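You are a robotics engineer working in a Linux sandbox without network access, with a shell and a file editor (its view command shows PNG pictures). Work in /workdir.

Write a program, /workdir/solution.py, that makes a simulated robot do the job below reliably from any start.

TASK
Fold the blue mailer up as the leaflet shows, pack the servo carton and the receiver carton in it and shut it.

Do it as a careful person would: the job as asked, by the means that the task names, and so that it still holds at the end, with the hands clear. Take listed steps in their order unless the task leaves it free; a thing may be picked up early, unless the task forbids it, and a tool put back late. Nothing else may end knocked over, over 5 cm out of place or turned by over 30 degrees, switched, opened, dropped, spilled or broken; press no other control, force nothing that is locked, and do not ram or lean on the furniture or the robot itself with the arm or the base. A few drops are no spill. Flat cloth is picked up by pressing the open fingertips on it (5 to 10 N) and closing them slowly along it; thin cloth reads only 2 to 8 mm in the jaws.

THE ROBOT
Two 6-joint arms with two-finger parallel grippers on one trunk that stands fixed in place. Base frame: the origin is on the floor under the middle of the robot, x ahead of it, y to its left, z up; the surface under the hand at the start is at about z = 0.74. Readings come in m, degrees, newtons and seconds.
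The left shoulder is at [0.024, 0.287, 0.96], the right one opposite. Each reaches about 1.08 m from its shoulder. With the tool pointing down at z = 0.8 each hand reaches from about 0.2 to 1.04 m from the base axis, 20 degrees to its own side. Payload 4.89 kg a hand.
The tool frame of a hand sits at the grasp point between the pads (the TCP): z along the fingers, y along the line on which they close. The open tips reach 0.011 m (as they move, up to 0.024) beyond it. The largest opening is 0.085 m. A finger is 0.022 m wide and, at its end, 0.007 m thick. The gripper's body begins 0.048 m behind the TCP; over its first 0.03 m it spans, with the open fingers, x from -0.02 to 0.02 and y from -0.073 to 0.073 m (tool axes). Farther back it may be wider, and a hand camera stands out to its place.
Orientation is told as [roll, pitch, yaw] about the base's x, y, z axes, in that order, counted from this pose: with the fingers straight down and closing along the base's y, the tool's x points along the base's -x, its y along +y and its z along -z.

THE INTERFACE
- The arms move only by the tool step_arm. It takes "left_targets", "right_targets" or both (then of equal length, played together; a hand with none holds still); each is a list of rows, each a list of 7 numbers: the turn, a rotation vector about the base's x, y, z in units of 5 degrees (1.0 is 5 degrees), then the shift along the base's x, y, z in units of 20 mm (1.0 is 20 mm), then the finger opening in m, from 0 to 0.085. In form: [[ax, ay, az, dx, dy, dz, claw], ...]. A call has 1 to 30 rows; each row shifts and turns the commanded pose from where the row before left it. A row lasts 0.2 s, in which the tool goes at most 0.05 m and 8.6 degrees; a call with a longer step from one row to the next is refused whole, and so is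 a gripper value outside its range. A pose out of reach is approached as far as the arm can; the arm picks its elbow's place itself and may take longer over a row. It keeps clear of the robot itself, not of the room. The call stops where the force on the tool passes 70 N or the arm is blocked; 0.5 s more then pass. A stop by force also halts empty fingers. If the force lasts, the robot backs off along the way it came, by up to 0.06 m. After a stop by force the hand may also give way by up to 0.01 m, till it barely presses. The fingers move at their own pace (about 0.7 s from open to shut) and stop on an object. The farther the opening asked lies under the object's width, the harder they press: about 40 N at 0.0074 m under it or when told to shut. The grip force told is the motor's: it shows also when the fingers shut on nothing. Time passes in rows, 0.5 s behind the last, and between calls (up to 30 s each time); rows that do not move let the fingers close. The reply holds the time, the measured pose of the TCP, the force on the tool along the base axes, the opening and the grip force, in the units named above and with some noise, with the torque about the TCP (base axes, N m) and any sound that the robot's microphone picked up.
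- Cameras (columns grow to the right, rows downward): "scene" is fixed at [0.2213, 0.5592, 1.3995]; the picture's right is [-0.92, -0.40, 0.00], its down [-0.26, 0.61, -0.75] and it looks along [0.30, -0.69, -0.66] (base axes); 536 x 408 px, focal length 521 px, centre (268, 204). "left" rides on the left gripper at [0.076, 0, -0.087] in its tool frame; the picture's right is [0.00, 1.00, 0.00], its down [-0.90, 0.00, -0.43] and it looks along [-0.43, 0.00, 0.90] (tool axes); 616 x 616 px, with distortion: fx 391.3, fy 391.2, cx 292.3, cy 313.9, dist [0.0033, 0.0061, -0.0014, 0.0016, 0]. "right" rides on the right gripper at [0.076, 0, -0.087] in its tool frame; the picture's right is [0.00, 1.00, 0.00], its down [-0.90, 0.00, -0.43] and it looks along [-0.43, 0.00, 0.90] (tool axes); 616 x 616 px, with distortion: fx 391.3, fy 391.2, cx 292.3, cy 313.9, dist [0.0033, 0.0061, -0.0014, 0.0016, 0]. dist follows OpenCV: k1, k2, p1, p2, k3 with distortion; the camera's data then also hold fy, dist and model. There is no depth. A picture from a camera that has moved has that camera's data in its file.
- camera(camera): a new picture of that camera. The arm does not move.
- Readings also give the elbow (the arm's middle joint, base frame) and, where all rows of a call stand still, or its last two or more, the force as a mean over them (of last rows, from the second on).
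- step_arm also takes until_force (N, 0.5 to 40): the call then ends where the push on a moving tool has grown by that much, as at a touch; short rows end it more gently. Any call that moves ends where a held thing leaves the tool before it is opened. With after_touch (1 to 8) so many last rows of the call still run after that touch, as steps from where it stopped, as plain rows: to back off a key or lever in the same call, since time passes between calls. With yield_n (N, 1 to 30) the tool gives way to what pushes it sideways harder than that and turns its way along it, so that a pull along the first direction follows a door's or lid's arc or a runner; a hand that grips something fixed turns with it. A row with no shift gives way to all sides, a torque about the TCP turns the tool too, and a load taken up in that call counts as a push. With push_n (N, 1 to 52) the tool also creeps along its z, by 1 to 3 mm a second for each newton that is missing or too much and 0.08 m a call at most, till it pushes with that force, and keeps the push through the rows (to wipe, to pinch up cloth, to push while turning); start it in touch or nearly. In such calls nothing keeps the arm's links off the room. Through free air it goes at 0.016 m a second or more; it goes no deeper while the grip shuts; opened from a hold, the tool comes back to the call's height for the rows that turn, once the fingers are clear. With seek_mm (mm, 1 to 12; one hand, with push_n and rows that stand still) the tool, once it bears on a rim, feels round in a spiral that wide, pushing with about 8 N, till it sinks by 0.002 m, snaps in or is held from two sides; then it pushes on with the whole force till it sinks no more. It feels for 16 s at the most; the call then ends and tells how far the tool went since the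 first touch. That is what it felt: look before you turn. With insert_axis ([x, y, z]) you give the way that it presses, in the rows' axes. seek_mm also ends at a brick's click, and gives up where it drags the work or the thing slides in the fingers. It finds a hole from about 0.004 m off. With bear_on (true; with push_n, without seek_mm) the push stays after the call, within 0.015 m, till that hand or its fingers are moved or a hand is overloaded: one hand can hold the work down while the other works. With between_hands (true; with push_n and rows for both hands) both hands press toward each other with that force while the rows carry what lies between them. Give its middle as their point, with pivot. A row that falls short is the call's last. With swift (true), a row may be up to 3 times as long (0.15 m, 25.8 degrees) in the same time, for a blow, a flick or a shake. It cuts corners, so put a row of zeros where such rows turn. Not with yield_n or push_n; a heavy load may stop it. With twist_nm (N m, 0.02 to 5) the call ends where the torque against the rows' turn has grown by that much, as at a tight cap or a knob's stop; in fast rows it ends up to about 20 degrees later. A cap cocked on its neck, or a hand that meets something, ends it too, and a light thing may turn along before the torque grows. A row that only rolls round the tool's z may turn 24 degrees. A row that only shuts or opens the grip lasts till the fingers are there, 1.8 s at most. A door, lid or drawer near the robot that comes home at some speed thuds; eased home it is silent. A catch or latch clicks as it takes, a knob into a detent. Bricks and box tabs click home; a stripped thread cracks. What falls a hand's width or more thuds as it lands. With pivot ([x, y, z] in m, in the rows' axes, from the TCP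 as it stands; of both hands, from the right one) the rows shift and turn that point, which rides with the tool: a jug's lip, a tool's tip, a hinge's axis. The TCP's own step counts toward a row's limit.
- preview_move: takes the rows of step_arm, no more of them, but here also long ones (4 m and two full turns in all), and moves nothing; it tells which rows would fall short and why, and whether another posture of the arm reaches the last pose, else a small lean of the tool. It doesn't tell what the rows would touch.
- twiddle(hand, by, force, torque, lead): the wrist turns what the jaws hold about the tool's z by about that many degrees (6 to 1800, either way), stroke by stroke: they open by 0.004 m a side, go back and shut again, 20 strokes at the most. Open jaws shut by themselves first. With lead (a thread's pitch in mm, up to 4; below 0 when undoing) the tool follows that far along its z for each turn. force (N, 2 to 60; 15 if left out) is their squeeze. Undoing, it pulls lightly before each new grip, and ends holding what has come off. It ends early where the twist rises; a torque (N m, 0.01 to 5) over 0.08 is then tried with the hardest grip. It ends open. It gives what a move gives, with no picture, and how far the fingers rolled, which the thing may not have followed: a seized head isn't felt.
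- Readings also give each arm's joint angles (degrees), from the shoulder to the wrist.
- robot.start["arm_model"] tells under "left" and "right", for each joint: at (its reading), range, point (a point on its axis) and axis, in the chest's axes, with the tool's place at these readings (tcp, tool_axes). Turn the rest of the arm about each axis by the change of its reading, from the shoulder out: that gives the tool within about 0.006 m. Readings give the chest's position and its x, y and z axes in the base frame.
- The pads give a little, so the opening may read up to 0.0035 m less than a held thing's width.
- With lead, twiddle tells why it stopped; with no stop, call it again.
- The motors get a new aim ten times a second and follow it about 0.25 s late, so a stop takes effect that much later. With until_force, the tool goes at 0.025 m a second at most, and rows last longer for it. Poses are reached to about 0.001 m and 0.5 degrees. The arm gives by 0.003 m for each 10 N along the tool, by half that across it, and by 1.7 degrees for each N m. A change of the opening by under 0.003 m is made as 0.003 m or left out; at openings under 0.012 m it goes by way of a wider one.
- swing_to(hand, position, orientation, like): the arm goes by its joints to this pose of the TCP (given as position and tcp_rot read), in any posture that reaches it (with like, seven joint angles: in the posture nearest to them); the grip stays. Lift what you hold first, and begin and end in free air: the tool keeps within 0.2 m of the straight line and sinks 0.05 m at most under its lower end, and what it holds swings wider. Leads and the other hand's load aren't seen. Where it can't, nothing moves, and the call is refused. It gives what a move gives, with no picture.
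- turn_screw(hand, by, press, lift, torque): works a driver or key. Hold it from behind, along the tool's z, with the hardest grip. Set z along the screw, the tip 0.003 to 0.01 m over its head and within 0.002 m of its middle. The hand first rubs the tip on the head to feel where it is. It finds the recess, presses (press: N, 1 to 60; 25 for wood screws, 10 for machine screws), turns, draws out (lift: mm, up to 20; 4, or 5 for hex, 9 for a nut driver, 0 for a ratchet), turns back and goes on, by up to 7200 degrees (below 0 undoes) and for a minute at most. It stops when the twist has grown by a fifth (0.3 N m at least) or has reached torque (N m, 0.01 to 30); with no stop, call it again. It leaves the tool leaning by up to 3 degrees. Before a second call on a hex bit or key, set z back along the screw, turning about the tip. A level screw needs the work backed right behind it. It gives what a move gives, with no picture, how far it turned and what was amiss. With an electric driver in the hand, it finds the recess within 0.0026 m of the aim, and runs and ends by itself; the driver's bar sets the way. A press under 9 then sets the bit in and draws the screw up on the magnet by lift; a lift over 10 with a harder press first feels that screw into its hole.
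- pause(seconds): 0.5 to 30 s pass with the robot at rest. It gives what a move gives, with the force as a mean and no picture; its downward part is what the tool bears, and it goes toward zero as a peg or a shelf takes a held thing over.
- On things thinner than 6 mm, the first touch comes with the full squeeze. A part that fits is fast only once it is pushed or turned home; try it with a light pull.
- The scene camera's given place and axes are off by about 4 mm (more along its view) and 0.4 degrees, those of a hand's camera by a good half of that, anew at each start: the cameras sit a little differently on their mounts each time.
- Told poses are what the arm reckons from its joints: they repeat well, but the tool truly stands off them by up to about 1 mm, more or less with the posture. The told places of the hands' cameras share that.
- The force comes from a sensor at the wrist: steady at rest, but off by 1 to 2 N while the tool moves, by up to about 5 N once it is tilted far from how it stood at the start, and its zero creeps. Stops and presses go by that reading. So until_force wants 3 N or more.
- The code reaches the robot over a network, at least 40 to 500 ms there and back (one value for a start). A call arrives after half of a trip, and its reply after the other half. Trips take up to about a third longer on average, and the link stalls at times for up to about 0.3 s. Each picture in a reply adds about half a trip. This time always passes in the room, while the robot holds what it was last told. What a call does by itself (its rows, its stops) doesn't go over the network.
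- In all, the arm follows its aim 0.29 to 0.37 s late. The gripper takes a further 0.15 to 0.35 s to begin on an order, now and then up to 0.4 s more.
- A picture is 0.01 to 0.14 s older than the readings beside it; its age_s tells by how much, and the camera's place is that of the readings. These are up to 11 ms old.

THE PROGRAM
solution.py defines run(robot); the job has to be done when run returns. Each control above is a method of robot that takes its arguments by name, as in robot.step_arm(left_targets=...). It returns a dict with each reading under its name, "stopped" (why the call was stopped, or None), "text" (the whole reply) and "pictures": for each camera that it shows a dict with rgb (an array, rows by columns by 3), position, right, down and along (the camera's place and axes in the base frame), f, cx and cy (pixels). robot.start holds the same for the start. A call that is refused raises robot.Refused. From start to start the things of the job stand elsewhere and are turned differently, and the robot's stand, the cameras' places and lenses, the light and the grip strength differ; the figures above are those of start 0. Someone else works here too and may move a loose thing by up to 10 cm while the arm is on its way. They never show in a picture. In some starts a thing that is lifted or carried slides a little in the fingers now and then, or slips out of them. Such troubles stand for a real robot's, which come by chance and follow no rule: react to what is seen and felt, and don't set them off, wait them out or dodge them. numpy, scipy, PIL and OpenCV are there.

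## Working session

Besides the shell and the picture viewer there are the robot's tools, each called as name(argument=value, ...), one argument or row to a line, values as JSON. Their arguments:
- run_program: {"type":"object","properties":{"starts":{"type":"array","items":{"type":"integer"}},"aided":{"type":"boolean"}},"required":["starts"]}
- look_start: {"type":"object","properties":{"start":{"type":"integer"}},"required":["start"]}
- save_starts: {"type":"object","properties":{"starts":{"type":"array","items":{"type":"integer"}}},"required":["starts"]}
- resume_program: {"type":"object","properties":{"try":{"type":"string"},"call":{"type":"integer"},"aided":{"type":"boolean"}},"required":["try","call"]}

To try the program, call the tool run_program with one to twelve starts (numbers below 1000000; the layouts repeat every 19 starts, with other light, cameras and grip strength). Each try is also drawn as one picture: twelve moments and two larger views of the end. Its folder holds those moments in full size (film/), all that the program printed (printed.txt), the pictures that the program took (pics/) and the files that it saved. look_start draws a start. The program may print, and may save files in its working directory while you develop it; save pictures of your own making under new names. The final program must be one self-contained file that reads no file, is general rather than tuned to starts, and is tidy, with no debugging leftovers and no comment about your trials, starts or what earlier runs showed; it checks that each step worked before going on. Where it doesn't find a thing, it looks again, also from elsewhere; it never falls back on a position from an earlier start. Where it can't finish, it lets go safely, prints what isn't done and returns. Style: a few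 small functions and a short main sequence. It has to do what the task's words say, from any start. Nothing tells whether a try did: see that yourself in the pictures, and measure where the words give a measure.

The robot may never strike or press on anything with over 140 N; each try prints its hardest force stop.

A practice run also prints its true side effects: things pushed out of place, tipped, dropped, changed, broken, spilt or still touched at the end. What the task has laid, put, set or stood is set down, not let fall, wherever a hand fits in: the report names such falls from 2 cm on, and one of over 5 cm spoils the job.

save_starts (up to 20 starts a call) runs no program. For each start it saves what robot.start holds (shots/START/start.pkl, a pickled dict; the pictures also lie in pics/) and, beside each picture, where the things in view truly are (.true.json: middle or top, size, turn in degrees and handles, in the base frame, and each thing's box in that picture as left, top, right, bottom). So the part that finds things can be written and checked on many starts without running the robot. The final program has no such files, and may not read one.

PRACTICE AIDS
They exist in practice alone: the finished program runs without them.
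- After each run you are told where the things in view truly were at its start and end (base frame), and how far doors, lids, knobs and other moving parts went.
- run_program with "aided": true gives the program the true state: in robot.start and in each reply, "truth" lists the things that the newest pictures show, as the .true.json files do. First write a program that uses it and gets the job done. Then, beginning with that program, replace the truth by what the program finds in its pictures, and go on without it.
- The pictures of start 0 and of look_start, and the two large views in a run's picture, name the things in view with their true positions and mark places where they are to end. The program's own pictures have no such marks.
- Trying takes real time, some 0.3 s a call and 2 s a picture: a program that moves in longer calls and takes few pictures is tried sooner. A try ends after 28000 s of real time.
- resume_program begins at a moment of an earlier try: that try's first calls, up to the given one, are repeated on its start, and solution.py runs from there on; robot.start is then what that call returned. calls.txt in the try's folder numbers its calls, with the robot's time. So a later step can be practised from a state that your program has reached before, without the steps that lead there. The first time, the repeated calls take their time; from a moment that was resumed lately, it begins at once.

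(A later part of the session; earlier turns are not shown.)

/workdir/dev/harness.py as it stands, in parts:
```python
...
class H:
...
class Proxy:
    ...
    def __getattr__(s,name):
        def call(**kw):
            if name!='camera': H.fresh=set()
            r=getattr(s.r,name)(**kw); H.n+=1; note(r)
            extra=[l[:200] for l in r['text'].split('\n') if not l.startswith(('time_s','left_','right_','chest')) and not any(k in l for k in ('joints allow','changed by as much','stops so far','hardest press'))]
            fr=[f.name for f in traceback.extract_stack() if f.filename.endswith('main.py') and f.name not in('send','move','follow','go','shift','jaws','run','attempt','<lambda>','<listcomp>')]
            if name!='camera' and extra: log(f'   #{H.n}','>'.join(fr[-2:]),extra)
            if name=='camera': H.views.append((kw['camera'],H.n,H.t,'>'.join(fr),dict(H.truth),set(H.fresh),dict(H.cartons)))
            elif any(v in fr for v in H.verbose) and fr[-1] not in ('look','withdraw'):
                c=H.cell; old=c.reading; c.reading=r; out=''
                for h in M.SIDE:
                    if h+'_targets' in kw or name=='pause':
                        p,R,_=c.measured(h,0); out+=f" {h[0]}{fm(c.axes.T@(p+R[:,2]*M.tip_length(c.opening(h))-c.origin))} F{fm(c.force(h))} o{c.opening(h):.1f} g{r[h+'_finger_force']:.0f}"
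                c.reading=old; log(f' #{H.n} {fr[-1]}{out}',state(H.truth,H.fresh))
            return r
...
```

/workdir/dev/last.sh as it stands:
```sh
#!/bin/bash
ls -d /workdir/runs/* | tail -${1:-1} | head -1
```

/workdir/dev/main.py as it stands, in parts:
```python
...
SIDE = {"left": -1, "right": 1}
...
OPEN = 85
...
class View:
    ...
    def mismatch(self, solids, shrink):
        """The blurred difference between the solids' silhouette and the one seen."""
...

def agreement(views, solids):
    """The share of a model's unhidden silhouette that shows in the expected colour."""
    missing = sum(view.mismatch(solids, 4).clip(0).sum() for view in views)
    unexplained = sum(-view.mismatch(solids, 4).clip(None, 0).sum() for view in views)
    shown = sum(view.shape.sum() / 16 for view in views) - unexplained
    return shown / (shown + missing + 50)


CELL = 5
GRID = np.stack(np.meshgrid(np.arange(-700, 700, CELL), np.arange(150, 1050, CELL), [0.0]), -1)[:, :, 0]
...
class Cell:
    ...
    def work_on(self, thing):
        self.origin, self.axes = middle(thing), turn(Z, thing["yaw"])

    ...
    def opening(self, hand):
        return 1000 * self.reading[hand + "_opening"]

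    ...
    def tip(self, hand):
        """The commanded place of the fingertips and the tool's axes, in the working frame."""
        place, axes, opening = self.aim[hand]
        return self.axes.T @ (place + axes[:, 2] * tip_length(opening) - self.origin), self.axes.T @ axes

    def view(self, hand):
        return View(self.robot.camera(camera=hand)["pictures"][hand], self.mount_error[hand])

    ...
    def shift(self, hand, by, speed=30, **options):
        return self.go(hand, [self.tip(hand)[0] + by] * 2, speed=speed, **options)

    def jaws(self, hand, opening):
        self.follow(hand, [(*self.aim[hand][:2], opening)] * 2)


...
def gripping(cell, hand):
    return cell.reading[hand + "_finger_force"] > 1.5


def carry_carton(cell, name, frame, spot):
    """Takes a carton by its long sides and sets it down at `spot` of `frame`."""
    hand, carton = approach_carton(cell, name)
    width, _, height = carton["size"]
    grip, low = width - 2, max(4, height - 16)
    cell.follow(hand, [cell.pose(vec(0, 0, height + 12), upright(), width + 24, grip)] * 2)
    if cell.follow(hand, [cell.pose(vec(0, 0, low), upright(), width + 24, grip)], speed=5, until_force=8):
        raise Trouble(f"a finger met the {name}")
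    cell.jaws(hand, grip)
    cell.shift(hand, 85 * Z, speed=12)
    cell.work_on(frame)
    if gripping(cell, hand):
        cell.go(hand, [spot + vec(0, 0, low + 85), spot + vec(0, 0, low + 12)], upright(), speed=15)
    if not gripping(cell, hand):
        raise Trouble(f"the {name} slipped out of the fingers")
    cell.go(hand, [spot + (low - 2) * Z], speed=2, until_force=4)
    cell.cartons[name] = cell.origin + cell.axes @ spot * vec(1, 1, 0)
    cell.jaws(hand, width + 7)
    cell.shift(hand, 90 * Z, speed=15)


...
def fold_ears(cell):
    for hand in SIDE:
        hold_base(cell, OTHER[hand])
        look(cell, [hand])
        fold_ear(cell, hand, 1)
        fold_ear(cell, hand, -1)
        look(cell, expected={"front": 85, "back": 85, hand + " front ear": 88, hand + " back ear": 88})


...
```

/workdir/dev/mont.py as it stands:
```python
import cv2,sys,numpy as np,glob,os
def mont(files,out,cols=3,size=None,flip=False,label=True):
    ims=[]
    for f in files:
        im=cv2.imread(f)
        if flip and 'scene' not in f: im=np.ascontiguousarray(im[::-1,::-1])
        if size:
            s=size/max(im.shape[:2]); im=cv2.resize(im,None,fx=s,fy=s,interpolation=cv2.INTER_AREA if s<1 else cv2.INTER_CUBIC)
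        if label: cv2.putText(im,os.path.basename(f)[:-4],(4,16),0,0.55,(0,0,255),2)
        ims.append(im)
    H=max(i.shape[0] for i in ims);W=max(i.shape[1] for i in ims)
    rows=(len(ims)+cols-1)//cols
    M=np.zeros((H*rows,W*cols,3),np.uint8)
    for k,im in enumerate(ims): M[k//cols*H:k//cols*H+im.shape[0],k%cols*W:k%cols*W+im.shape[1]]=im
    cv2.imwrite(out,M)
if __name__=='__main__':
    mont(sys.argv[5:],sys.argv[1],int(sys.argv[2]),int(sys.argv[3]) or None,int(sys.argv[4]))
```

run_program(
  starts=[1],
  aided=true,
)

```text
start 1: the program ran to its end; ended at 100 s after 56 calls; force stops 0; side effects: spares servo is still touched; spares servo was dropped, not set down; servo carton was let fall 8 cm into its place; picture: runs/041_start1/film.png
truly, at the start (base frame, m): blue mailer middle [0.58, -0.047, 0.741], turned -93.0 degrees; servo carton middle [0.626, 0.366, 0.749], turned -173.0 degrees; blue mailer inside top [0.584, -0.047, 0.743], turned -93.0 degrees; receiver carton middle [0.716, -0.247, 0.748], turned 23.0 degrees; blue mailer right inner wall middle [0.568, -0.245, 0.741], turned to 0.0 degrees (shut 90.0, open 0.0); blue mailer right wall top middle [0.57, -0.211, 0.741], turned to 0.0 degrees (shut 90.0, open 0.0); blue mailer right outer wall middle [0.572, -0.176, 0.741], turned to -0.0 degrees (shut 90.0, open 0.0); blue mailer right back ear middle [0.66, -0.172, 0.741], turned to 0.0 degrees (shut 90.0, open 0.0); blue mailer right front ear middle [0.487, -0.161, 0.741], turned to -0.0 degrees (shut 90.0, open 0.0); blue mailer left inner wall middle [0.592, 0.152, 0.741], turned to 0.0 degrees (shut 90.0, open 0.0); blue mailer right lid wing middle [0.748, -0.167, 0.741], turned to 0.0 degrees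 (shut 90.0, open 0.0); blue mailer left wall top middle [0.59, 0.118, 0.741], turned to 0.0 degrees (shut 90.0, open 0.0); blue mailer back wall middle [0.668, -0.052, 0.741], turned to -0.0 degrees (shut 90.0, open 0.0); blue mailer left outer wall middle [0.588, 0.083, 0.741], turned to -0.0 degrees (shut 90.0, open 0.0); blue mailer front wall middle [0.493, -0.041, 0.741], turned to 0.0 degrees (shut 90.0, open 0.0); blue mailer left front ear middle [0.501, 0.078, 0.741], turned to -0.0 degrees (shut 90.0, open 0.0)
truly, at the end (base frame, m): blue mailer middle [0.58, -0.047, 0.741], turned -93.0 degrees; servo carton middle [0.628, 0.437, 0.834], turned 180.0 degrees; receiver carton middle [0.716, -0.247, 0.748], turned 23.0 degrees; blue mailer right inner wall middle [0.568, -0.245, 0.741], turned to 0.0 degrees (shut 90.0, open 0.0); blue mailer right wall top middle [0.57, -0.211, 0.741], turned to 0.0 degrees (shut 90.0, open 0.0); blue mailer right outer wall middle [0.572, -0.176, 0.741], turned to -0.0 degrees (shut 90.0, open 0.0); blue mailer right front ear middle [0.487, -0.161, 0.741], turned to -0.0 degrees (shut 90.0, open 0.0); blue mailer right back ear middle [0.66, -0.172, 0.741], turned to 0.0 degrees (shut 90.0, open 0.0); blue mailer right lid wing middle [0.748, -0.167, 0.741], turned to 0.0 degrees (shut 90.0, open 0.0); blue mailer front wall middle [0.493, -0.041, 0.741], turned to 0.0 degrees (shut 90.0, open 0.0); blue mailer back wall middle [0.668, -0.052, 0.741], turned to -0.0 degrees (shut 90.0, open 0.0); blue mailer left front ear middle [0.501, 0.078, 0.741], turned to -0.0 degrees (shut 90.0, open 0.0); blue mailer lid middle [0.754, -0.057, 0.741], turned to -0.0 degrees (shut 90.0, open 0.0); blue mailer tuck flap middle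 [0.837, -0.062, 0.741], turned to -0.0 degrees (shut 90.0, open 0.0)
truly, parts that move: blue mailer right inner wall turns from 90 (shut) to 0 (open) degrees: 0 at the start, 0 to 0 on the way, 0 at the end; blue mailer right wall top turns from 90 (shut) to 0 (open) degrees: 0 at the start, 0 to 0 on the way, 0 at the end; blue mailer right outer wall turns from 90 (shut) to 0 (open) degrees: -0 at the start, -0 to -0 on the way, -0 at the end; blue mailer right back ear turns from 90 (shut) to 0 (open) degrees: 0 at the start, 0 to 0 on the way, 0 at the end; blue mailer right front ear turns from 90 (shut) to 0 (open) degrees: -0 at the start, -0 to -0 on the way, -0 at the end; blue mailer left inner wall turns from 90 (shut) to 0 (open) degrees: 0 at the start, 0 to 0 on the way, 0 at the end; blue mailer right lid wing turns from 90 (shut) to 0 (open) degrees: 0 at the start, 0 to 0 on the way, 0 at the end; blue mailer left wall top turns from 90 (shut) to 0 (open) degrees: 0 at the start, 0 to 0 on the way, 0 at the end
```

```bash
cd /workdir; d=$(sh dev/last.sh); cat $d/log.txt
```

```text
== #6 t6 real5 done survey
edges 405.0 870.0 {'x': np.float64(45.0), 'y': np.float64(580.0), 'yaw': -5} {'servo carton': array([-365.7,  623.8,    0. ]), 'receiver carton': array([247.7, 711.1,   0. ])}
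== #25 t45 real21 done calibrate
 #26 approach_carton l(0.0,9.9,170.5) F(-0.8,0.2,0.1) o85.3 g0 
#27 servo carton (36, 58, 18) a0.86 cpu0 err(0.3,1.2,0) true(-366.0,626.0,9.0,7.0,0.0)
 #28 approach_carton l(0.3,-0.0,73.7) F(-0.9,0.6,0.4) o85.3 g0 
#29 servo carton (36, 58, 18) a0.92 cpu0 err(0.1,1.1,-0) true(-366.0,626.0,9.0,7.0,0.0)
 #30 carry_carton l(0.6,0.2,34.9) F(-1.5,0.3,0.4) o60.5 g0 
 #31 carry_carton l(0.4,0.3,9.3) F(-0.7,0.7,0.0) o60.5 g0 
 #32 carry_carton l(0.4,0.3,5.0) F(-0.6,0.7,0.2) o35.6 g4 
 #33 carry_carton l(0.4,-0.4,89.7) F(-0.8,1.0,-1.2) o35.6 g4 
 #34 carry_carton l(0.1,0.8,17.0) F(-0.7,0.3,-0.6) o35.6 g4 
!! #34 Trouble the servo carton slipped out of the fingers in carry_carton
 #38 approach_carton l(-0.6,9.8,170.9) F(-0.8,0.6,-0.2) o85.3 g0 
#39 servo carton (36, 58, 18) a0.85 cpu0 err(-0.6,0.7,-0) true(-435.0,629.0,9.0,0.0,0.0)
 #40 approach_carton l(-0.3,-0.4,74.8) F(-0.4,1.2,-0.1) o85.3 g0 
#41 servo carton (36, 58, 18) a0.91 cpu0 err(-0.7,1.2,-0) true(-435.0,629.0,9.0,0.0,0.0)
 #42 carry_carton l(-0.4,0.7,35.3) F(-0.0,0.9,-0.2) o60.5 g0 
 #43 carry_carton l(-0.6,0.2,9.8) F(-0.6,0.1,0.3) o60.5 g0 
 #44 carry_carton l(-0.6,0.2,5.6) F(-0.3,0.2,0.6) o35.6 g4 
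 #45 carry_carton l(-0.5,0.1,89.6) F(-0.9,0.5,-1.4) o35.6 g4 
!! #45 Trouble the servo carton slipped out of the fingers in carry_carton
   #46 clear_bench>let_go ['heard: thud']
 #49 approach_carton l(-0.9,10.2,171.2) F(-0.6,0.5,0.7) o85.3 g0 
#50 servo carton (36, 58, 18) a0.85 cpu0 err(-0.1,1.0,-0) true(-436.0,629.0,9.0,0.0,0.0)
 #51 approach_carton l(-0.8,1.0,74.5) F(-0.0,0.7,0.8) o85.3 g0 
#52 servo carton (36, 58, 18) a0.92 cpu0 err(-0.4,1.2,-0) true(-436.0,629.0,9.0,0.0,0.0)
 #53 carry_carton l(-0.7,0.8,35.8) F(-0.7,0.6,0.1) o60.5 g0 
 #54 carry_carton l(-0.8,1.1,9.9) F(-0.3,0.9,0.3) o60.5 g0 
 #55 carry_carton l(-0.8,1.0,5.6) F(-0.5,1.0,0.4) o35.6 g4 
 #56 carry_carton l(-0.6,0.3,90.5) F(-0.1,-0.1,-1.0) o35.6 g4 
!! #56 Trouble the servo carton slipped out of the fingers in carry_carton
last):
  File "/workdir/dev/harness.py", line 81, in run
    (getattr(M,s) if isinstance(s,str) else s)(cell); save(cell)
    ~~~~~~~~~~~~~~~~~~~~~~~~~~~~~~~~~~~~~~~~~~^^^^^^
  File "/workdir/dev/main.py", line 548, in clear_bench
    attempt(cell, lambda: carry_carton(cell, name, {"x": x, "y": y, "yaw": 0}, np.zeros(3)))
    ~~~~~~~^^^^^^^^^^^^^^^^^^^^^^^^^^^^^^^^^^^^^^^^^^^^^^^^^^^^^^^^^^^^^^^^^^^^^^^^^^^^^^^^^
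  File "/workdir/dev/main.py", line 922, in attempt
    return step()
  File "/workdir/dev/main.py", line 548, in <lambda>
    attempt(cell, lambda: carry_carton(cell, name, {"x": x, "y": y, "yaw": 0}, np.zeros(3)))
                          ~~~~~~~~~~~~^^^^^^^^^^^^^^^^^^^^^^^^^^^^^^^^^^^^^^^^^^^^^^^^^^^^^
  File "/workdir/dev/main.py", line 529, in carry_carton
    raise Trouble(f"the {name} slipped out of the fingers")
main.Trouble: the servo carton slipped out of the fingers
```

```bash
cd /workdir; wc -l dev/main.py; python - <<'E'
import re
s=open('dev/main.py').read()
s=s.replace('''    return cell.reading[hand + "_finger_force"] > 4''','''    return cell.reading[hand + "_finger_force"] > 1.5''')
s=s.replace("grip, low = width - 1.5,","grip, low = width - 2,")
s=s.replace('''    for hand in SIDE:
        cell.jaws(hand, min(OPEN, cell.opening(hand) + 20))
''','''    for hand in SIDE:
        if gripping(cell, hand) and cell.opening(hand) > 12:
            cell.shift(hand, -cell.tip(hand)[0][2] * Z, speed=4, until_force=4)
        cell.jaws(hand, min(OPEN, cell.opening(hand) + 10))
''')
open('dev/main.py','w').write(s)
E
sed -i "s/verbose=('carry_carton',)/verbose=('carry_carton','close_lid')/" solution.py; cat solution.py
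```

```text
935 dev/main.py
import sys; sys.path.insert(0,'/workdir/dev')
import harness
def run(robot):
    harness.run(robot,steer=True,verbose=('carry_carton','close_lid'),steps=['survey','calibrate','clear_bench','raise_walls','fold_ears','lock_sides','pack','fold_lid_flaps','shut'])
```

run_program(
  starts=[1],
  aided=true,
)

```text
start 1: the program ran to its end; ended at 94 s after 55 calls; force stops 0; side effects: none; picture: runs/042_start1/film.png
truly, at the start (base frame, m): blue mailer middle [0.58, -0.047, 0.741], turned -93.0 degrees; servo carton middle [0.626, 0.366, 0.749], turned -173.0 degrees; blue mailer inside top [0.584, -0.047, 0.743], turned -93.0 degrees; receiver carton middle [0.716, -0.247, 0.748], turned 23.0 degrees; blue mailer right inner wall middle [0.568, -0.245, 0.741], turned to 0.0 degrees (shut 90.0, open 0.0); blue mailer right wall top middle [0.57, -0.211, 0.741], turned to 0.0 degrees (shut 90.0, open 0.0); blue mailer right outer wall middle [0.572, -0.176, 0.741], turned to -0.0 degrees (shut 90.0, open 0.0); blue mailer right back ear middle [0.66, -0.172, 0.741], turned to 0.0 degrees (shut 90.0, open 0.0); blue mailer right front ear middle [0.487, -0.161, 0.741], turned to -0.0 degrees (shut 90.0, open 0.0); blue mailer left inner wall middle [0.592, 0.152, 0.741], turned to 0.0 degrees (shut 90.0, open 0.0); blue mailer right lid wing middle [0.748, -0.167, 0.741], turned to 0.0 degrees (shut 90.0, open 0.0); blue mailer left wall top middle [0.59, 0.118, 0.741], turned to 0.0 degrees (shut 90.0, open 0.0); blue mailer back wall middle [0.668, -0.052, 0.741], turned to -0.0 degrees (shut 90.0, open 0.0); blue mailer left outer wall middle [0.588, 0.083, 0.741], turned to -0.0 degrees (shut 90.0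, open 0.0); blue mailer front wall middle [0.493, -0.041, 0.741], turned to 0.0 degrees (shut 90.0, open 0.0); blue mailer left front ear middle [0.501, 0.078, 0.741], turned to -0.0 degrees (shut 90.0, open 0.0)
truly, at the end (base frame, m): blue mailer middle [0.58, -0.047, 0.741], turned -93.0 degrees; servo carton middle [0.725, 0.379, 0.749], turned -173.0 degrees; blue mailer inside top [0.584, -0.047, 0.743], turned -93.0 degrees; receiver carton middle [0.716, -0.247, 0.748], turned 23.0 degrees; blue mailer right inner wall middle [0.568, -0.245, 0.741], turned to 0.0 degrees (shut 90.0, open 0.0); blue mailer right wall top middle [0.57, -0.211, 0.741], turned to 0.0 degrees (shut 90.0, open 0.0); blue mailer right outer wall middle [0.572, -0.176, 0.741], turned to -0.0 degrees (shut 90.0, open 0.0); blue mailer right front ear middle [0.487, -0.161, 0.741], turned to -0.0 degrees (shut 90.0, open 0.0); blue mailer right back ear middle [0.66, -0.172, 0.741], turned to 0.0 degrees (shut 90.0, open 0.0); blue mailer right lid wing middle [0.748, -0.167, 0.741], turned to 0.0 degrees (shut 90.0, open 0.0); blue mailer front wall middle [0.493, -0.041, 0.741], turned to 0.0 degrees (shut 90.0, open 0.0); blue mailer back wall middle [0.668, -0.052, 0.741], turned to -0.0 degrees (shut 90.0, open 0.0); blue mailer lid middle [0.754, -0.057, 0.741], turned to -0.0 degrees (shut 90.0, open 0.0); blue mailer left inner wall middle [0.592, 0.152, 0.741], turned to 0.0 degrees (shut 90.0, open 0.0); blue mailer tuck flap middle [0.837, -0.062, 0.741], turned to -0.0 degrees (shut 90.0, open 0.0); tape dispenser middle [1.03, 0.53, 0.776], turned -78.0 degrees
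truly, parts that move: blue mailer right inner wall turns from 90 (shut) to 0 (open) degrees: 0 at the start, 0 to 0 on the way, 0 at the end; blue mailer right wall top turns from 90 (shut) to 0 (open) degrees: 0 at the start, 0 to 0 on the way, 0 at the end; blue mailer right outer wall turns from 90 (shut) to 0 (open) degrees: -0 at the start, -0 to -0 on the way, -0 at the end; blue mailer right back ear turns from 90 (shut) to 0 (open) degrees: 0 at the start, 0 to 0 on the way, 0 at the end; blue mailer right front ear turns from 90 (shut) to 0 (open) degrees: -0 at the start, -0 to -0 on the way, -0 at the end; blue mailer left inner wall turns from 90 (shut) to 0 (open) degrees: 0 at the start, 0 to 0 on the way, 0 at the end; blue mailer right lid wing turns from 90 (shut) to 0 (open) degrees: 0 at the start, 0 to 0 on the way, 0 at the end; blue mailer left wall top turns from 90 (shut) to 0 (open) degrees: 0 at the start, 0 to 0 on the way, 0 at the end
```

```bash
cd /workdir; d=$(sh dev/last.sh); cat $d/log.txt | cut -c1-260
```

```text
== #6 t6 real4 done survey
edges 405.0 870.0 {'x': np.float64(45.0), 'y': np.float64(580.0), 'yaw': -5} {'servo carton': array([-364.7,  624.4,    0. ]), 'receiver carton': array([247.2, 711.9,   0. ])}
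== #25 t45 real19 done calibrate
 #26 approach_carton l(-0.6,10.4,170.4) F(-0.7,0.8,0.3) o85.3 g0 
#27 servo carton (36, 58, 18) a0.86 cpu0 err(0.5,1.2,0) true(-366.0,626.0,9.0,7.0,0.0)
 #28 approach_carton l(-0.2,0.6,73.6) F(-1.1,0.3,0.3) o85.3 g0 
#29 servo carton (36, 58, 18) a0.92 cpu0 err(0.2,0.9,0) true(-366.0,626.0,9.0,7.0,0.0)
 #30 carry_carton l(0.1,0.8,35.4) F(0.2,0.4,0.3) o60.5 g0 
 #31 carry_carton l(0.2,0.6,9.0) F(-0.5,0.2,0.0) o60.5 g0 
 #32 carry_carton l(0.1,0.7,4.6) F(-0.5,-0.0,0.1) o34.6 g0 
 #33 carry_carton l(0.1,-0.0,89.2) F(-0.3,0.4,-0.2) o34.6 g0 
!! #33 Trouble the servo carton slipped out of the fingers in carry_carton
 #37 approach_carton l(-0.2,10.7,170.1) F(-0.5,0.5,-0.4) o85.0 g0 
#38 servo carton not measured (-379.0, 725.0, 9.0, 7.0, 0)
 #39 approach_carton l(-0.4,20.2,330.6) F(-0.4,0.1,-0.3) o85.0 g0 
#40 servo carton not measured (-379.0, 725.0, 9.0, 7.0, 0)
 #41 approach_carton l(-0.2,-119.5,330.5) F(-0.4,1.0,-0.6) o85.0 g0 
#42 servo carton not measured (-379.0, 725.0, 9.0, 7.0, 0)
 #43 approach_carton l(0.1,141.0,330.0) F(-1.0,-0.1,-0.5) o85.0 g0 
#44 servo carton not measured (-379.0, 725.0, 9.0, 7.0, 0)
!! #44 Trouble the servo carton is not to be seen in approach_carton
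 #48 approach_carton l(-1.0,11.2,170.5) F(-0.5,0.4,-0.4) o85.0 g0 
#49 servo carton not measured (-379.0, 725.0, 9.0, 7.0, 0)
 #50 approach_carton l(-1.1,20.9,331.0) F(-0.5,0.5,-0.6) o85.0 g0 
#51 servo carton not measured (-379.0, 725.0, 9.0, 7.0, 0)
 #52 approach_carton l(-0.7,-118.6,330.7) F(-1.0,0.8,0.0) o85.0 g0 
#53 servo carton not measured (-379.0, 725.0, 9.0, 7.0, 0)
 #54 approach_carton l(-0.8,141.6,331.2) F(-0.5,0.4,-0.3) o85.0 g0 
#55 servo carton not measured (-379.0, 725.0, 9.0, 7.0, 0)
!! #55 Trouble the servo carton is not to be seen in approach_carton
~~~~~~~~~~~~~~~~~~~~~~~~~~~~~~~~^^^^^^
  File "/workdir/dev/main.py", line 548, in clear_bench
    attempt(cell, lambda: carry_carton(cell, name, {"x": x, "y": y, "yaw": 0}, np.zeros(3)))
    ~~~~~~~^^^^^^^^^^^^^^^^^^^^^^^^^^^^^^^^^^^^^^^^^^^^^^^^^^^^^^^^^^^^^^^^^^^^^^^^^^^^^^^^^
  File "/workdir/dev/main.py", line 924, in attempt
    return step()
  File "/workdir/dev/main.py", line 548, in <lambda>
    attempt(cell, lambda: carry_carton(cell, name, {"x": x, "y": y, "yaw": 0}, np.zeros(3)))
                          ~~~~~~~~~~~~^^^^^^^^^^^^^^^^^^^^^^^^^^^^^^^^^^^^^^^^^^^^^^^^^^^^^
  File "/workdir/dev/main.py", line 517, in carry_carton
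    hand, carton = approach_carton(cell, name)
                   ~~~~~~~~~~~~~~~^^^^^^^^^^^^
  File "/workdir/dev/main.py", line 508, in approach_carton
    raise Trouble(f"the {name} is not to be seen")
main.Trouble: the servo carton is not to be seen
```

```bash
cd /workdir; d=runs/042_start1; ls $d/pics | grep png | tr '\n' ' '; python dev/mont.py dev/m1.png 3 400 1 $d/pics/{027,029,038,040,042,044}_left.png
```

```text
000_left.png 000_right.png 000_scene.png 002_left.png 003_right.png 006_left.png 007_right.png 010_left.png 013_left.png 015_left.png 018_left.png 022_right.png 024_right.png 027_right.png 029_right.png 033_left.png 036_left.png 047_left.png 050_left.png 052_left.png 055_left.png 061_left.png 064_left.png 066_left.png 069_left.png [ WARN:0@0.007] global loadsave.cpp:275 findDecoder imread_('runs/042_start1/pics/027_left.png'): can't open/read file: check file path/integrity
Traceback (most recent call last):
  File "/workdir/dev/mont.py", line 17, in <module>
    mont(sys.argv[5:],sys.argv[1],int(sys.argv[2]),int(sys.argv[3]) or None,int(sys.argv[4]))
    ~~~~^^^^^^^^^^^^^^^^^^^^^^^^^^^^^^^^^^^^^^^^^^^^^^^^^^^^^^^^^^^^^^^^^^^^^^^^^^^^^^^^^^^^^
  File "/workdir/dev/mont.py", line 6, in mont
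    if flip and 'scene' not in f: im=np.ascontiguousarray(im[::-1,::-1])
                                                          ~~^^^^^^^^^^^
TypeError: 'NoneType' object is not subscriptable
```

View /workdir/dev/m1.png

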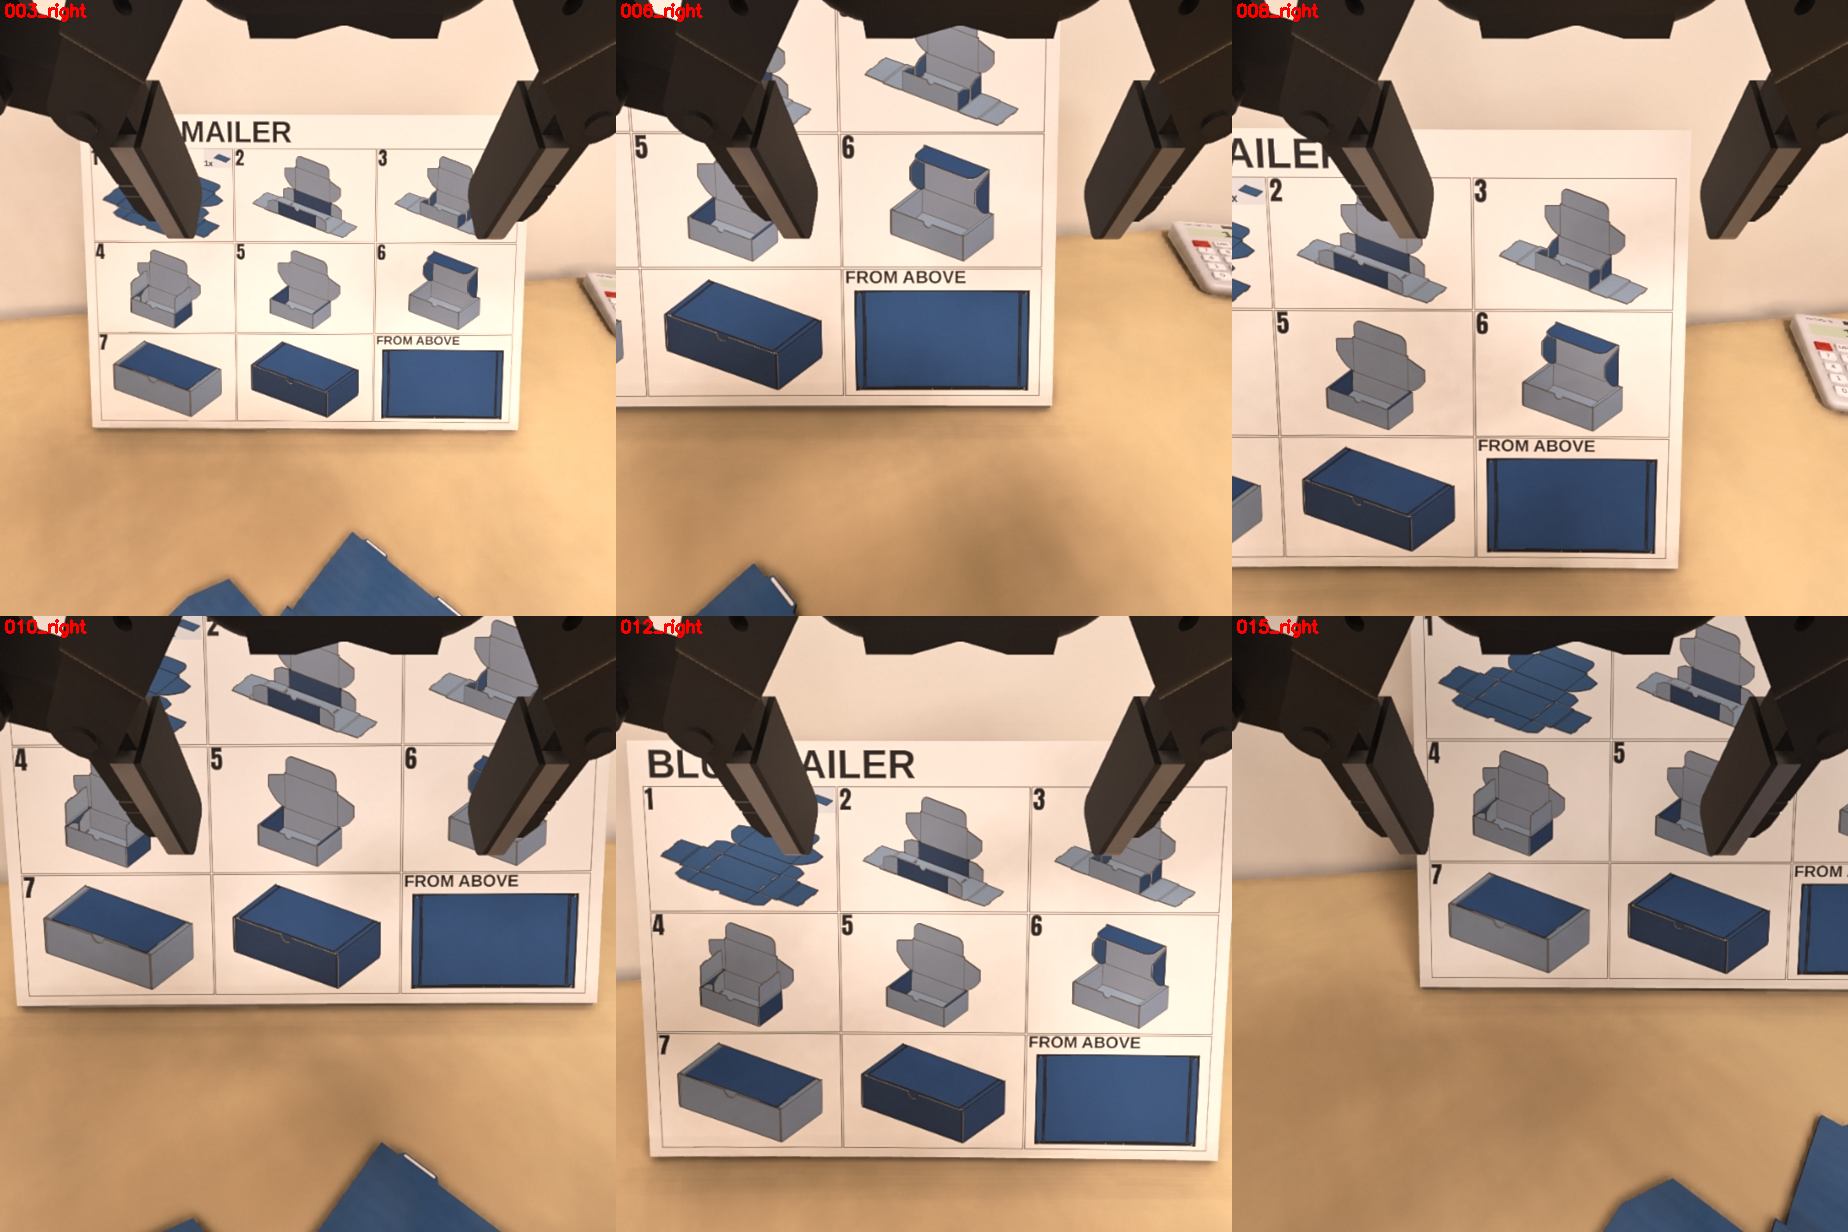

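```bash
cd /workdir; d=runs/042_start1; sed -n 1,12p $d/calls.txt | cut -c1-150; python dev/mont.py dev/m1.png 3 360 1 $d/pics/{033,036,047,050,052,055}_left.png
```

```text
1 2.6 s step_arm
2 2.8 s camera
3 3.1 s camera
4 6.0 s step_arm
5 6.2 s camera
6 6.5 s camera
7 8.6 s step_arm
8 10.6 s step_arm
9 10.8 s camera
10 15.2 s step_arm
11 15.3 s camera
12 19.3 s step_arm
```

View /workdir/dev/m1.png

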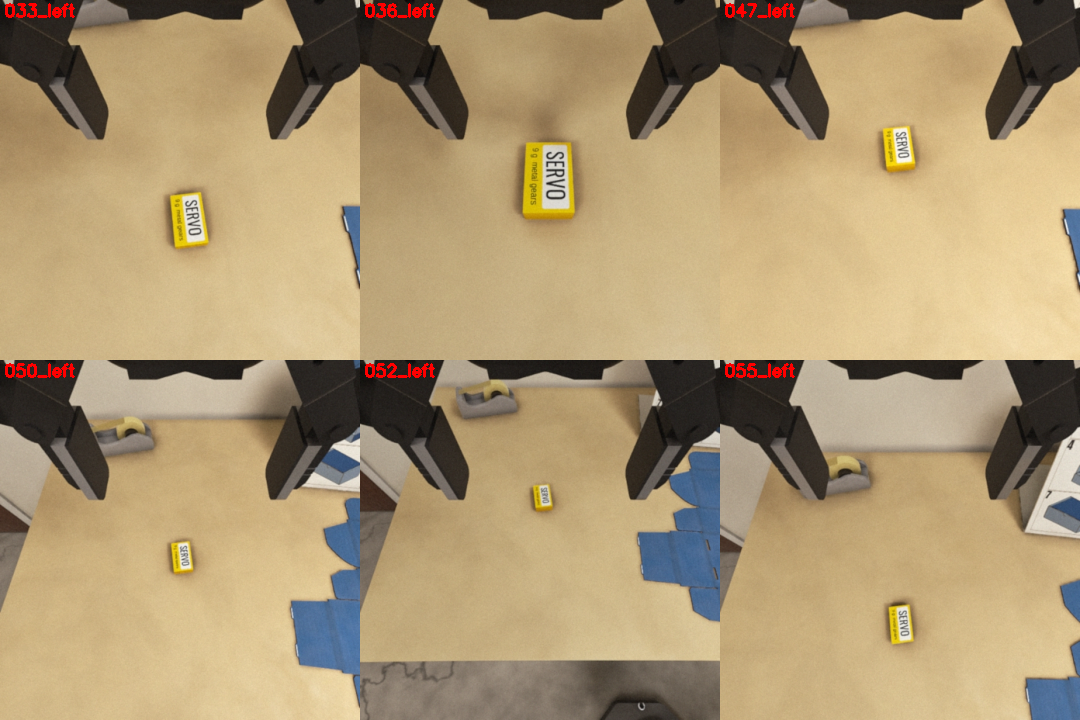

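```bash
cd /workdir; python - <<'E'
s=open('dev/main.py').read()
old=s[s.index('def agreement('):s.index('CELL = 5')]
new='''def agreement(views, solids):
    """The share of a model's unhidden silhouette that shows in the expected colour."""
    errors = np.concatenate([view.mismatch(solids, 2) for view in views])
    matched = sum(view.shape.sum() for view in views) / 4 + errors.clip(None, 0).sum()
    return matched / (matched + errors.clip(0).sum() + 10)


'''
s=s.replace(old,new)
s=s.replace('''    cell.jaws(hand, grip)
    cell.shift(hand, 85 * Z, speed=12)
    cell.work_on(frame)
''','''    cell.jaws(hand, grip)
    cell.shift(hand, 85 * Z, speed=12)
    cell.work_on(frame)
''')
open('dev/main.py','w').write(s)
s=open('dev/harness.py').read()
s=s.replace("if name=='camera': H.views.append((kw['camera'],H.n,H.t,'>'.join(fr),dict(H.truth),set(H.fresh),dict(H.cartons)))",
"if name=='camera':\n                p=dict(r['pictures'][kw['camera']]); p['rgb']=M.cv2.imencode('.png',np.asarray(p['rgb'],np.uint8))[1]\n                H.views.append(dict(hand=kw['camera'],n=H.n,who='>'.join(fr),truth=dict(H.truth),fresh=set(H.fresh),cartons=dict(H.cartons),pic=p))")
open('dev/harness.py','w').write(s)
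E
```

```text
(no output)
```

run_program(
  starts=[1],
  aided=true,
)

```text
start 1: the program ran to its end; ended at 513 s after 214 calls; force stops 1, the hardest at 70 N; side effects: spares box is still touched; spares box left side is still touched; spares box left inner is still touched; picture: runs/043_start1/film.png
truly, at the start (base frame, m): blue mailer middle [0.58, -0.047, 0.741], turned -93.0 degrees; servo carton middle [0.626, 0.366, 0.749], turned -173.0 degrees; blue mailer inside top [0.584, -0.047, 0.743], turned -93.0 degrees; receiver carton middle [0.716, -0.247, 0.748], turned 23.0 degrees; blue mailer right inner wall middle [0.568, -0.245, 0.741], turned to 0.0 degrees (shut 90.0, open 0.0); blue mailer right wall top middle [0.57, -0.211, 0.741], turned to 0.0 degrees (shut 90.0, open 0.0); blue mailer right outer wall middle [0.572, -0.176, 0.741], turned to -0.0 degrees (shut 90.0, open 0.0); blue mailer right back ear middle [0.66, -0.172, 0.741], turned to 0.0 degrees (shut 90.0, open 0.0); blue mailer right front ear middle [0.487, -0.161, 0.741], turned to -0.0 degrees (shut 90.0, open 0.0); blue mailer left inner wall middle [0.592, 0.152, 0.741], turned to 0.0 degrees (shut 90.0, open 0.0); blue mailer right lid wing middle [0.748, -0.167, 0.741], turned to 0.0 degrees (shut 90.0, open 0.0); blue mailer left wall top middle [0.59, 0.118, 0.741], turned to 0.0 degrees (shut 90.0, open 0.0); blue mailer back wall middle [0.668, -0.052, 0.741], turned to -0.0 degrees (shut 90.0, open 0.0); blue mailer left outer wall middle [0.588, 0.083, 0.741], turned to -0.0 degrees (shut 90.0, open 0.0); blue mailer front wall middle [0.493, -0.041, 0.741], turned to 0.0 degrees (shut 90.0, open 0.0); blue mailer left front ear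 middle [0.501, 0.078, 0.741], turned to -0.0 degrees (shut 90.0, open 0.0)
truly, at the end (base frame, m): blue mailer middle [0.566, 0.007, 0.741], turned -87.0 degrees; servo carton middle [0.629, 0.436, 0.749], turned 180.0 degrees; blue mailer inside top [0.57, 0.007, 0.743], turned -87.0 degrees; receiver carton middle [0.722, -0.41, 0.748], turned 0.0 degrees; blue mailer left inner wall middle [0.563, 0.089, 0.775], turned to 67.2 degrees (shut 90.0, open 0.0); blue mailer left outer wall middle [0.562, 0.106, 0.773], turned to 89.1 degrees (shut 90.0, open 0.0); blue mailer left wall top middle [0.562, 0.102, 0.804], turned to 94.9 degrees (shut 90.0, open 0.0); blue mailer left front ear middle [0.528, 0.1, 0.774], turned to 89.4 degrees (shut 90.0, open 0.0); blue mailer left back ear middle [0.593, 0.103, 0.772], turned to 89.5 degrees (shut 90.0, open 0.0); blue mailer right front ear middle [0.537, -0.09, 0.774], turned to 89.5 degrees (shut 90.0, open 0.0); blue mailer front wall middle [0.507, 0.004, 0.773], turned to 85.5 degrees (shut 90.0, open 0.0); blue mailer back wall middle [0.623, 0.009, 0.773], turned to 90.2 degrees (shut 90.0, open 0.0); blue mailer right outer wall middle [0.572, -0.123, 0.742], turned to 0.6 degrees (shut 90.0, open 0.0); blue mailer left lid wing middle [0.618, 0.119, 0.86], turned to 0.9 degrees (shut 90.0, open 0.0); blue mailer right back ear middle [0.645, -0.102, 0.772], turned to -45.2 degrees (shut 90.0, open 0.0); blue mailer lid middle [0.623, 0.009, 0.859], turned to -0.6 degrees (shut 90.0, open 0.0)
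truly, parts that move: blue mailer right inner wall turns from 90 (shut) to 0 (open) degrees: 0 at the start, -0.1 to 0 on the way, 0 at the end; blue mailer right wall top turns from 90 (shut) to 0 (open) degrees: 0 at the start, -0.1 to 0.1 on the way, 0 at the end; blue mailer right outer wall turns from 90 (shut) to 0 (open) degrees: -0 at the start, -0 to 0.6 on the way, 0.6 at the end; blue mailer right back ear turns from 90 (shut) to 0 (open) degrees: 0 at the start, -91.1 to 0.2 on the way, -45.2 at the end; blue mailer right front ear turns from 90 (shut) to 0 (open) degrees: -0 at the start, -45.9 to 152.9 on the way, 89.5 at the end; blue mailer left inner wall turns from 90 (shut) to 0 (open) degrees: 0 at the start, -0.1 to 67.2 on the way, 67.2 at the end; blue mailer right lid wing turns from 90 (shut) to 0 (open) degrees: 0 at the start, 0 to 0.2 on the way, 0.1 at the end; blue mailer left wall top turns from 90 (shut) to 0 (open) degrees: 0 at the start, -0.1 to 96 on the way, 94.9 at the end
```

```bash
cd /workdir; d=$(sh dev/last.sh); cat $d/log.txt | cut -c1-260
```

```text
== #6 t6 real5 done survey
edges 405.0 870.0 {'x': np.float64(45.0), 'y': np.float64(580.0), 'yaw': -5} {'servo carton': array([-365.7,  624.8,    0. ]), 'receiver carton': array([247.9, 711.2,   0. ])}
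== #25 t46 real19 done calibrate
 #26 approach_carton l(-0.1,10.2,170.4) F(-0.3,0.3,0.7) o85.3 g0 
#27 servo carton (36, 58, 18) a0.97 cpu0 err(0.2,1.2,0) true(-366.0,626.0,9.0,7.0,0.0)
 #28 approach_carton l(0.2,-0.3,73.7) F(-1.1,0.7,0.2) o85.3 g0 
#29 servo carton (36, 58, 18) a0.98 cpu0 err(0.1,0.9,-0) true(-366.0,626.0,9.0,7.0,0.0)
 #30 carry_carton l(0.4,0.5,34.8) F(-0.7,0.6,0.5) o60.5 g0 
 #31 carry_carton l(0.4,0.4,9.5) F(-0.4,0.5,0.3) o60.5 g0 
 #32 carry_carton l(0.4,0.5,5.3) F(-0.3,0.7,0.5) o35.6 g6 
 #33 carry_carton l(0.5,-0.2,89.5) F(-1.2,0.4,-0.6) o35.6 g6 
 #34 carry_carton l(-0.3,0.8,16.8) F(-0.7,0.5,-0.9) o35.6 g7 
 #35 carry_carton l(-0.1,0.5,5.2) F(-0.3,0.5,0.9) o35.6 g7 
 #36 carry_carton l(-0.1,0.5,6.2) F(-0.1,0.6,0.7) o43.2 g0 
 #37 carry_carton l(0.1,0.0,96.3) F(-0.4,0.2,-0.1) o43.2 g0 
 #39 approach_carton r(-0.2,9.6,170.4) F(0.4,-0.2,0.0) o85.3 g0 
#40 receiver carton (34, 52, 17) a0.98 cpu0 err(1.1,-1.8,-0) true(247.0,716.0,8.0,23.0,0.0)
 #41 approach_carton r(-0.0,-0.3,72.9) F(0.1,-0.3,0.3) o85.3 g0 
#42 receiver carton (34, 52, 17) a0.98 cpu0 err(0.9,-1.4,-0) true(247.0,716.0,8.0,23.0,0.0)
 #43 carry_carton r(0.1,-0.4,33.4) F(0.2,-0.1,0.4) o58.0 g0 
 #44 carry_carton r(0.2,-0.4,8.9) F(-0.1,0.0,0.2) o58.3 g0 
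 #45 carry_carton r(0.2,-0.4,5.0) F(-0.1,0.1,0.1) o33.5 g8 
 #46 carry_carton r(0.3,-0.3,89.3) F(-0.0,-0.1,-0.8) o33.5 g8 
 #47 carry_carton r(0.1,0.4,16.5) F(0.0,-0.4,0.2) o33.5 g8 
 #48 carry_carton r(0.0,-0.2,4.9) F(0.1,-0.1,1.1) o33.5 g9 
 #49 carry_carton r(-0.1,-0.2,5.7) F(0.2,-0.2,0.4) o41.0 g0 
 #50 carry_carton r(-0.2,0.1,95.6) F(0.4,0.1,-0.3) o41.0 g0 
== #51 t98 real44 done clear_bench
#56 t104 look[lr] raise_walls (48,579,-4) a0.98 cpu0 err(1.0,-0.7,-0.7)  | true 
#63 t117 look[r] grab_front_wall (49,578,-4) a0.98 cpu0 err(2.4,-2.1,-0.6)  | true 
#88 t167 look[l] tip_base (1,514,-0) a0.96 cpu0 err(0.6,2.9,-0.3)  | true back=2 front=87
#106 t217 look[lr] raise_walls (1,557,-1) a0.98 cpu1 err(1.1,-0.5,-0.5) front+3 back+1 | true back=41 front=49
#112 t228 look[r] raise_walls (2,556,-1) a0.98 cpu0 err(2.1,-0.6,-0.5)  | true Lt=2 back=41 front=49
#124 t276 look[r] raise_walls (3,558,-1) a0.96 cpu0 err(3.3,0.6,-1.2) back+3 | true Rbe=-30 Lt=2 back=93 front=49 Lbe=-30 lid=2
#135 t315 look[lr] raise_walls (-0,560,0) a0.95 cpu1 err(0.7,0.3,-0.8) front-2 back+1 | true Rbe=-29 Rfe=-22 back=92 front=90 Lfe=-22 Lbe=-29
== #135 t315 real184 done raise_walls
#142 t329 look[l] fold_ears (-6,568,4) a0.98 cpu0 err(-0.9,5.1,1.5)  | true Rbe=-29 Rfe=-22 back=90 front=87 Lfe=-22 Lbe=-29
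#157 t381 look[lr] fold_ears (-4,564,2) a0.96 cpu1 err(0.6,-0.5,0.1) front+4 back+1 Lfe-0 Lbe+2 | true Rbe=-29 Rfe=-22 back=83 front=84 Lfe=88 Lbe=87
#163 t392 look[r] fold_ears (-4,563,2) a0.94 cpu0 err(1.3,-1.1,-0.0)  | true Rbe=-29 Rfe=-22 back=83 front=84 Lfe=88 Lbe=87
#178 t444 look[lr] fold_ears (-4,564,2) a0.96 cpu1 err(0.7,-1.0,-0.1) front+12 back-0 Rfe-88 Rbe-1 | true Rbe=-45 Rfe=90 back=90 front=84 Lfe=88 Lbe=87
== #178 t444 real257 done fold_ears
#185 t457 look[l] lock_sides (-4,566,3) a0.94 cpu0 err(1.1,1.2,0.8)  | true Rbe=-45 Rfe=90 back=90 front=84 Lfe=88 Lbe=87
   #214 lock_sides>roll_side ['stopped in row 2 (right hand): the force on the tool passed its limit at 70 N (the readings are from after the stop); the commanded pose is now the measured one']
!! #214 Trouble stopped in row 2 (right hand): the force on the tool passed its limit at 70 N (the readings are from after the stop); the commanded pose is now the measured one in move
Traceback (most recent call last):
  File "/workdir/dev/harness.py", line 83, in run
    (getattr(M,s) if isinstance(s,str) else s)(cell); save(cell)
    ~~~~~~~~~~~~~~~~~~~~~~~~~~~~~~~~~~~~~~~~~~^^^^^^
  File "/workdir/dev/main.py", line 797, in lock_sides
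    clicked = roll_side(cell, hand)
  File "/workdir/dev/main.py", line 780, in roll_side
    cell.follow(hand, [pose] * 2, speed=8)
    ~~~~~~~~~~~^^^^^^^^^^^^^^^^^^^^^^^^^^^
  File "/workdir/dev/main.py", line 370, in follow
    return self.move({hand: poses}, speed, **options)
           ~~~~~~~~~^^^^^^^^^^^^^^^^^^^^^^^^^^^^^^^^^
  File "/workdir/dev/main.py", line 363, in move
    raise Trouble(stop)
main.Trouble: stopped in row 2 (right hand): the force on the tool passed its limit at 70 N (the readings are from after the stop); the commanded pose is now the measured one
```

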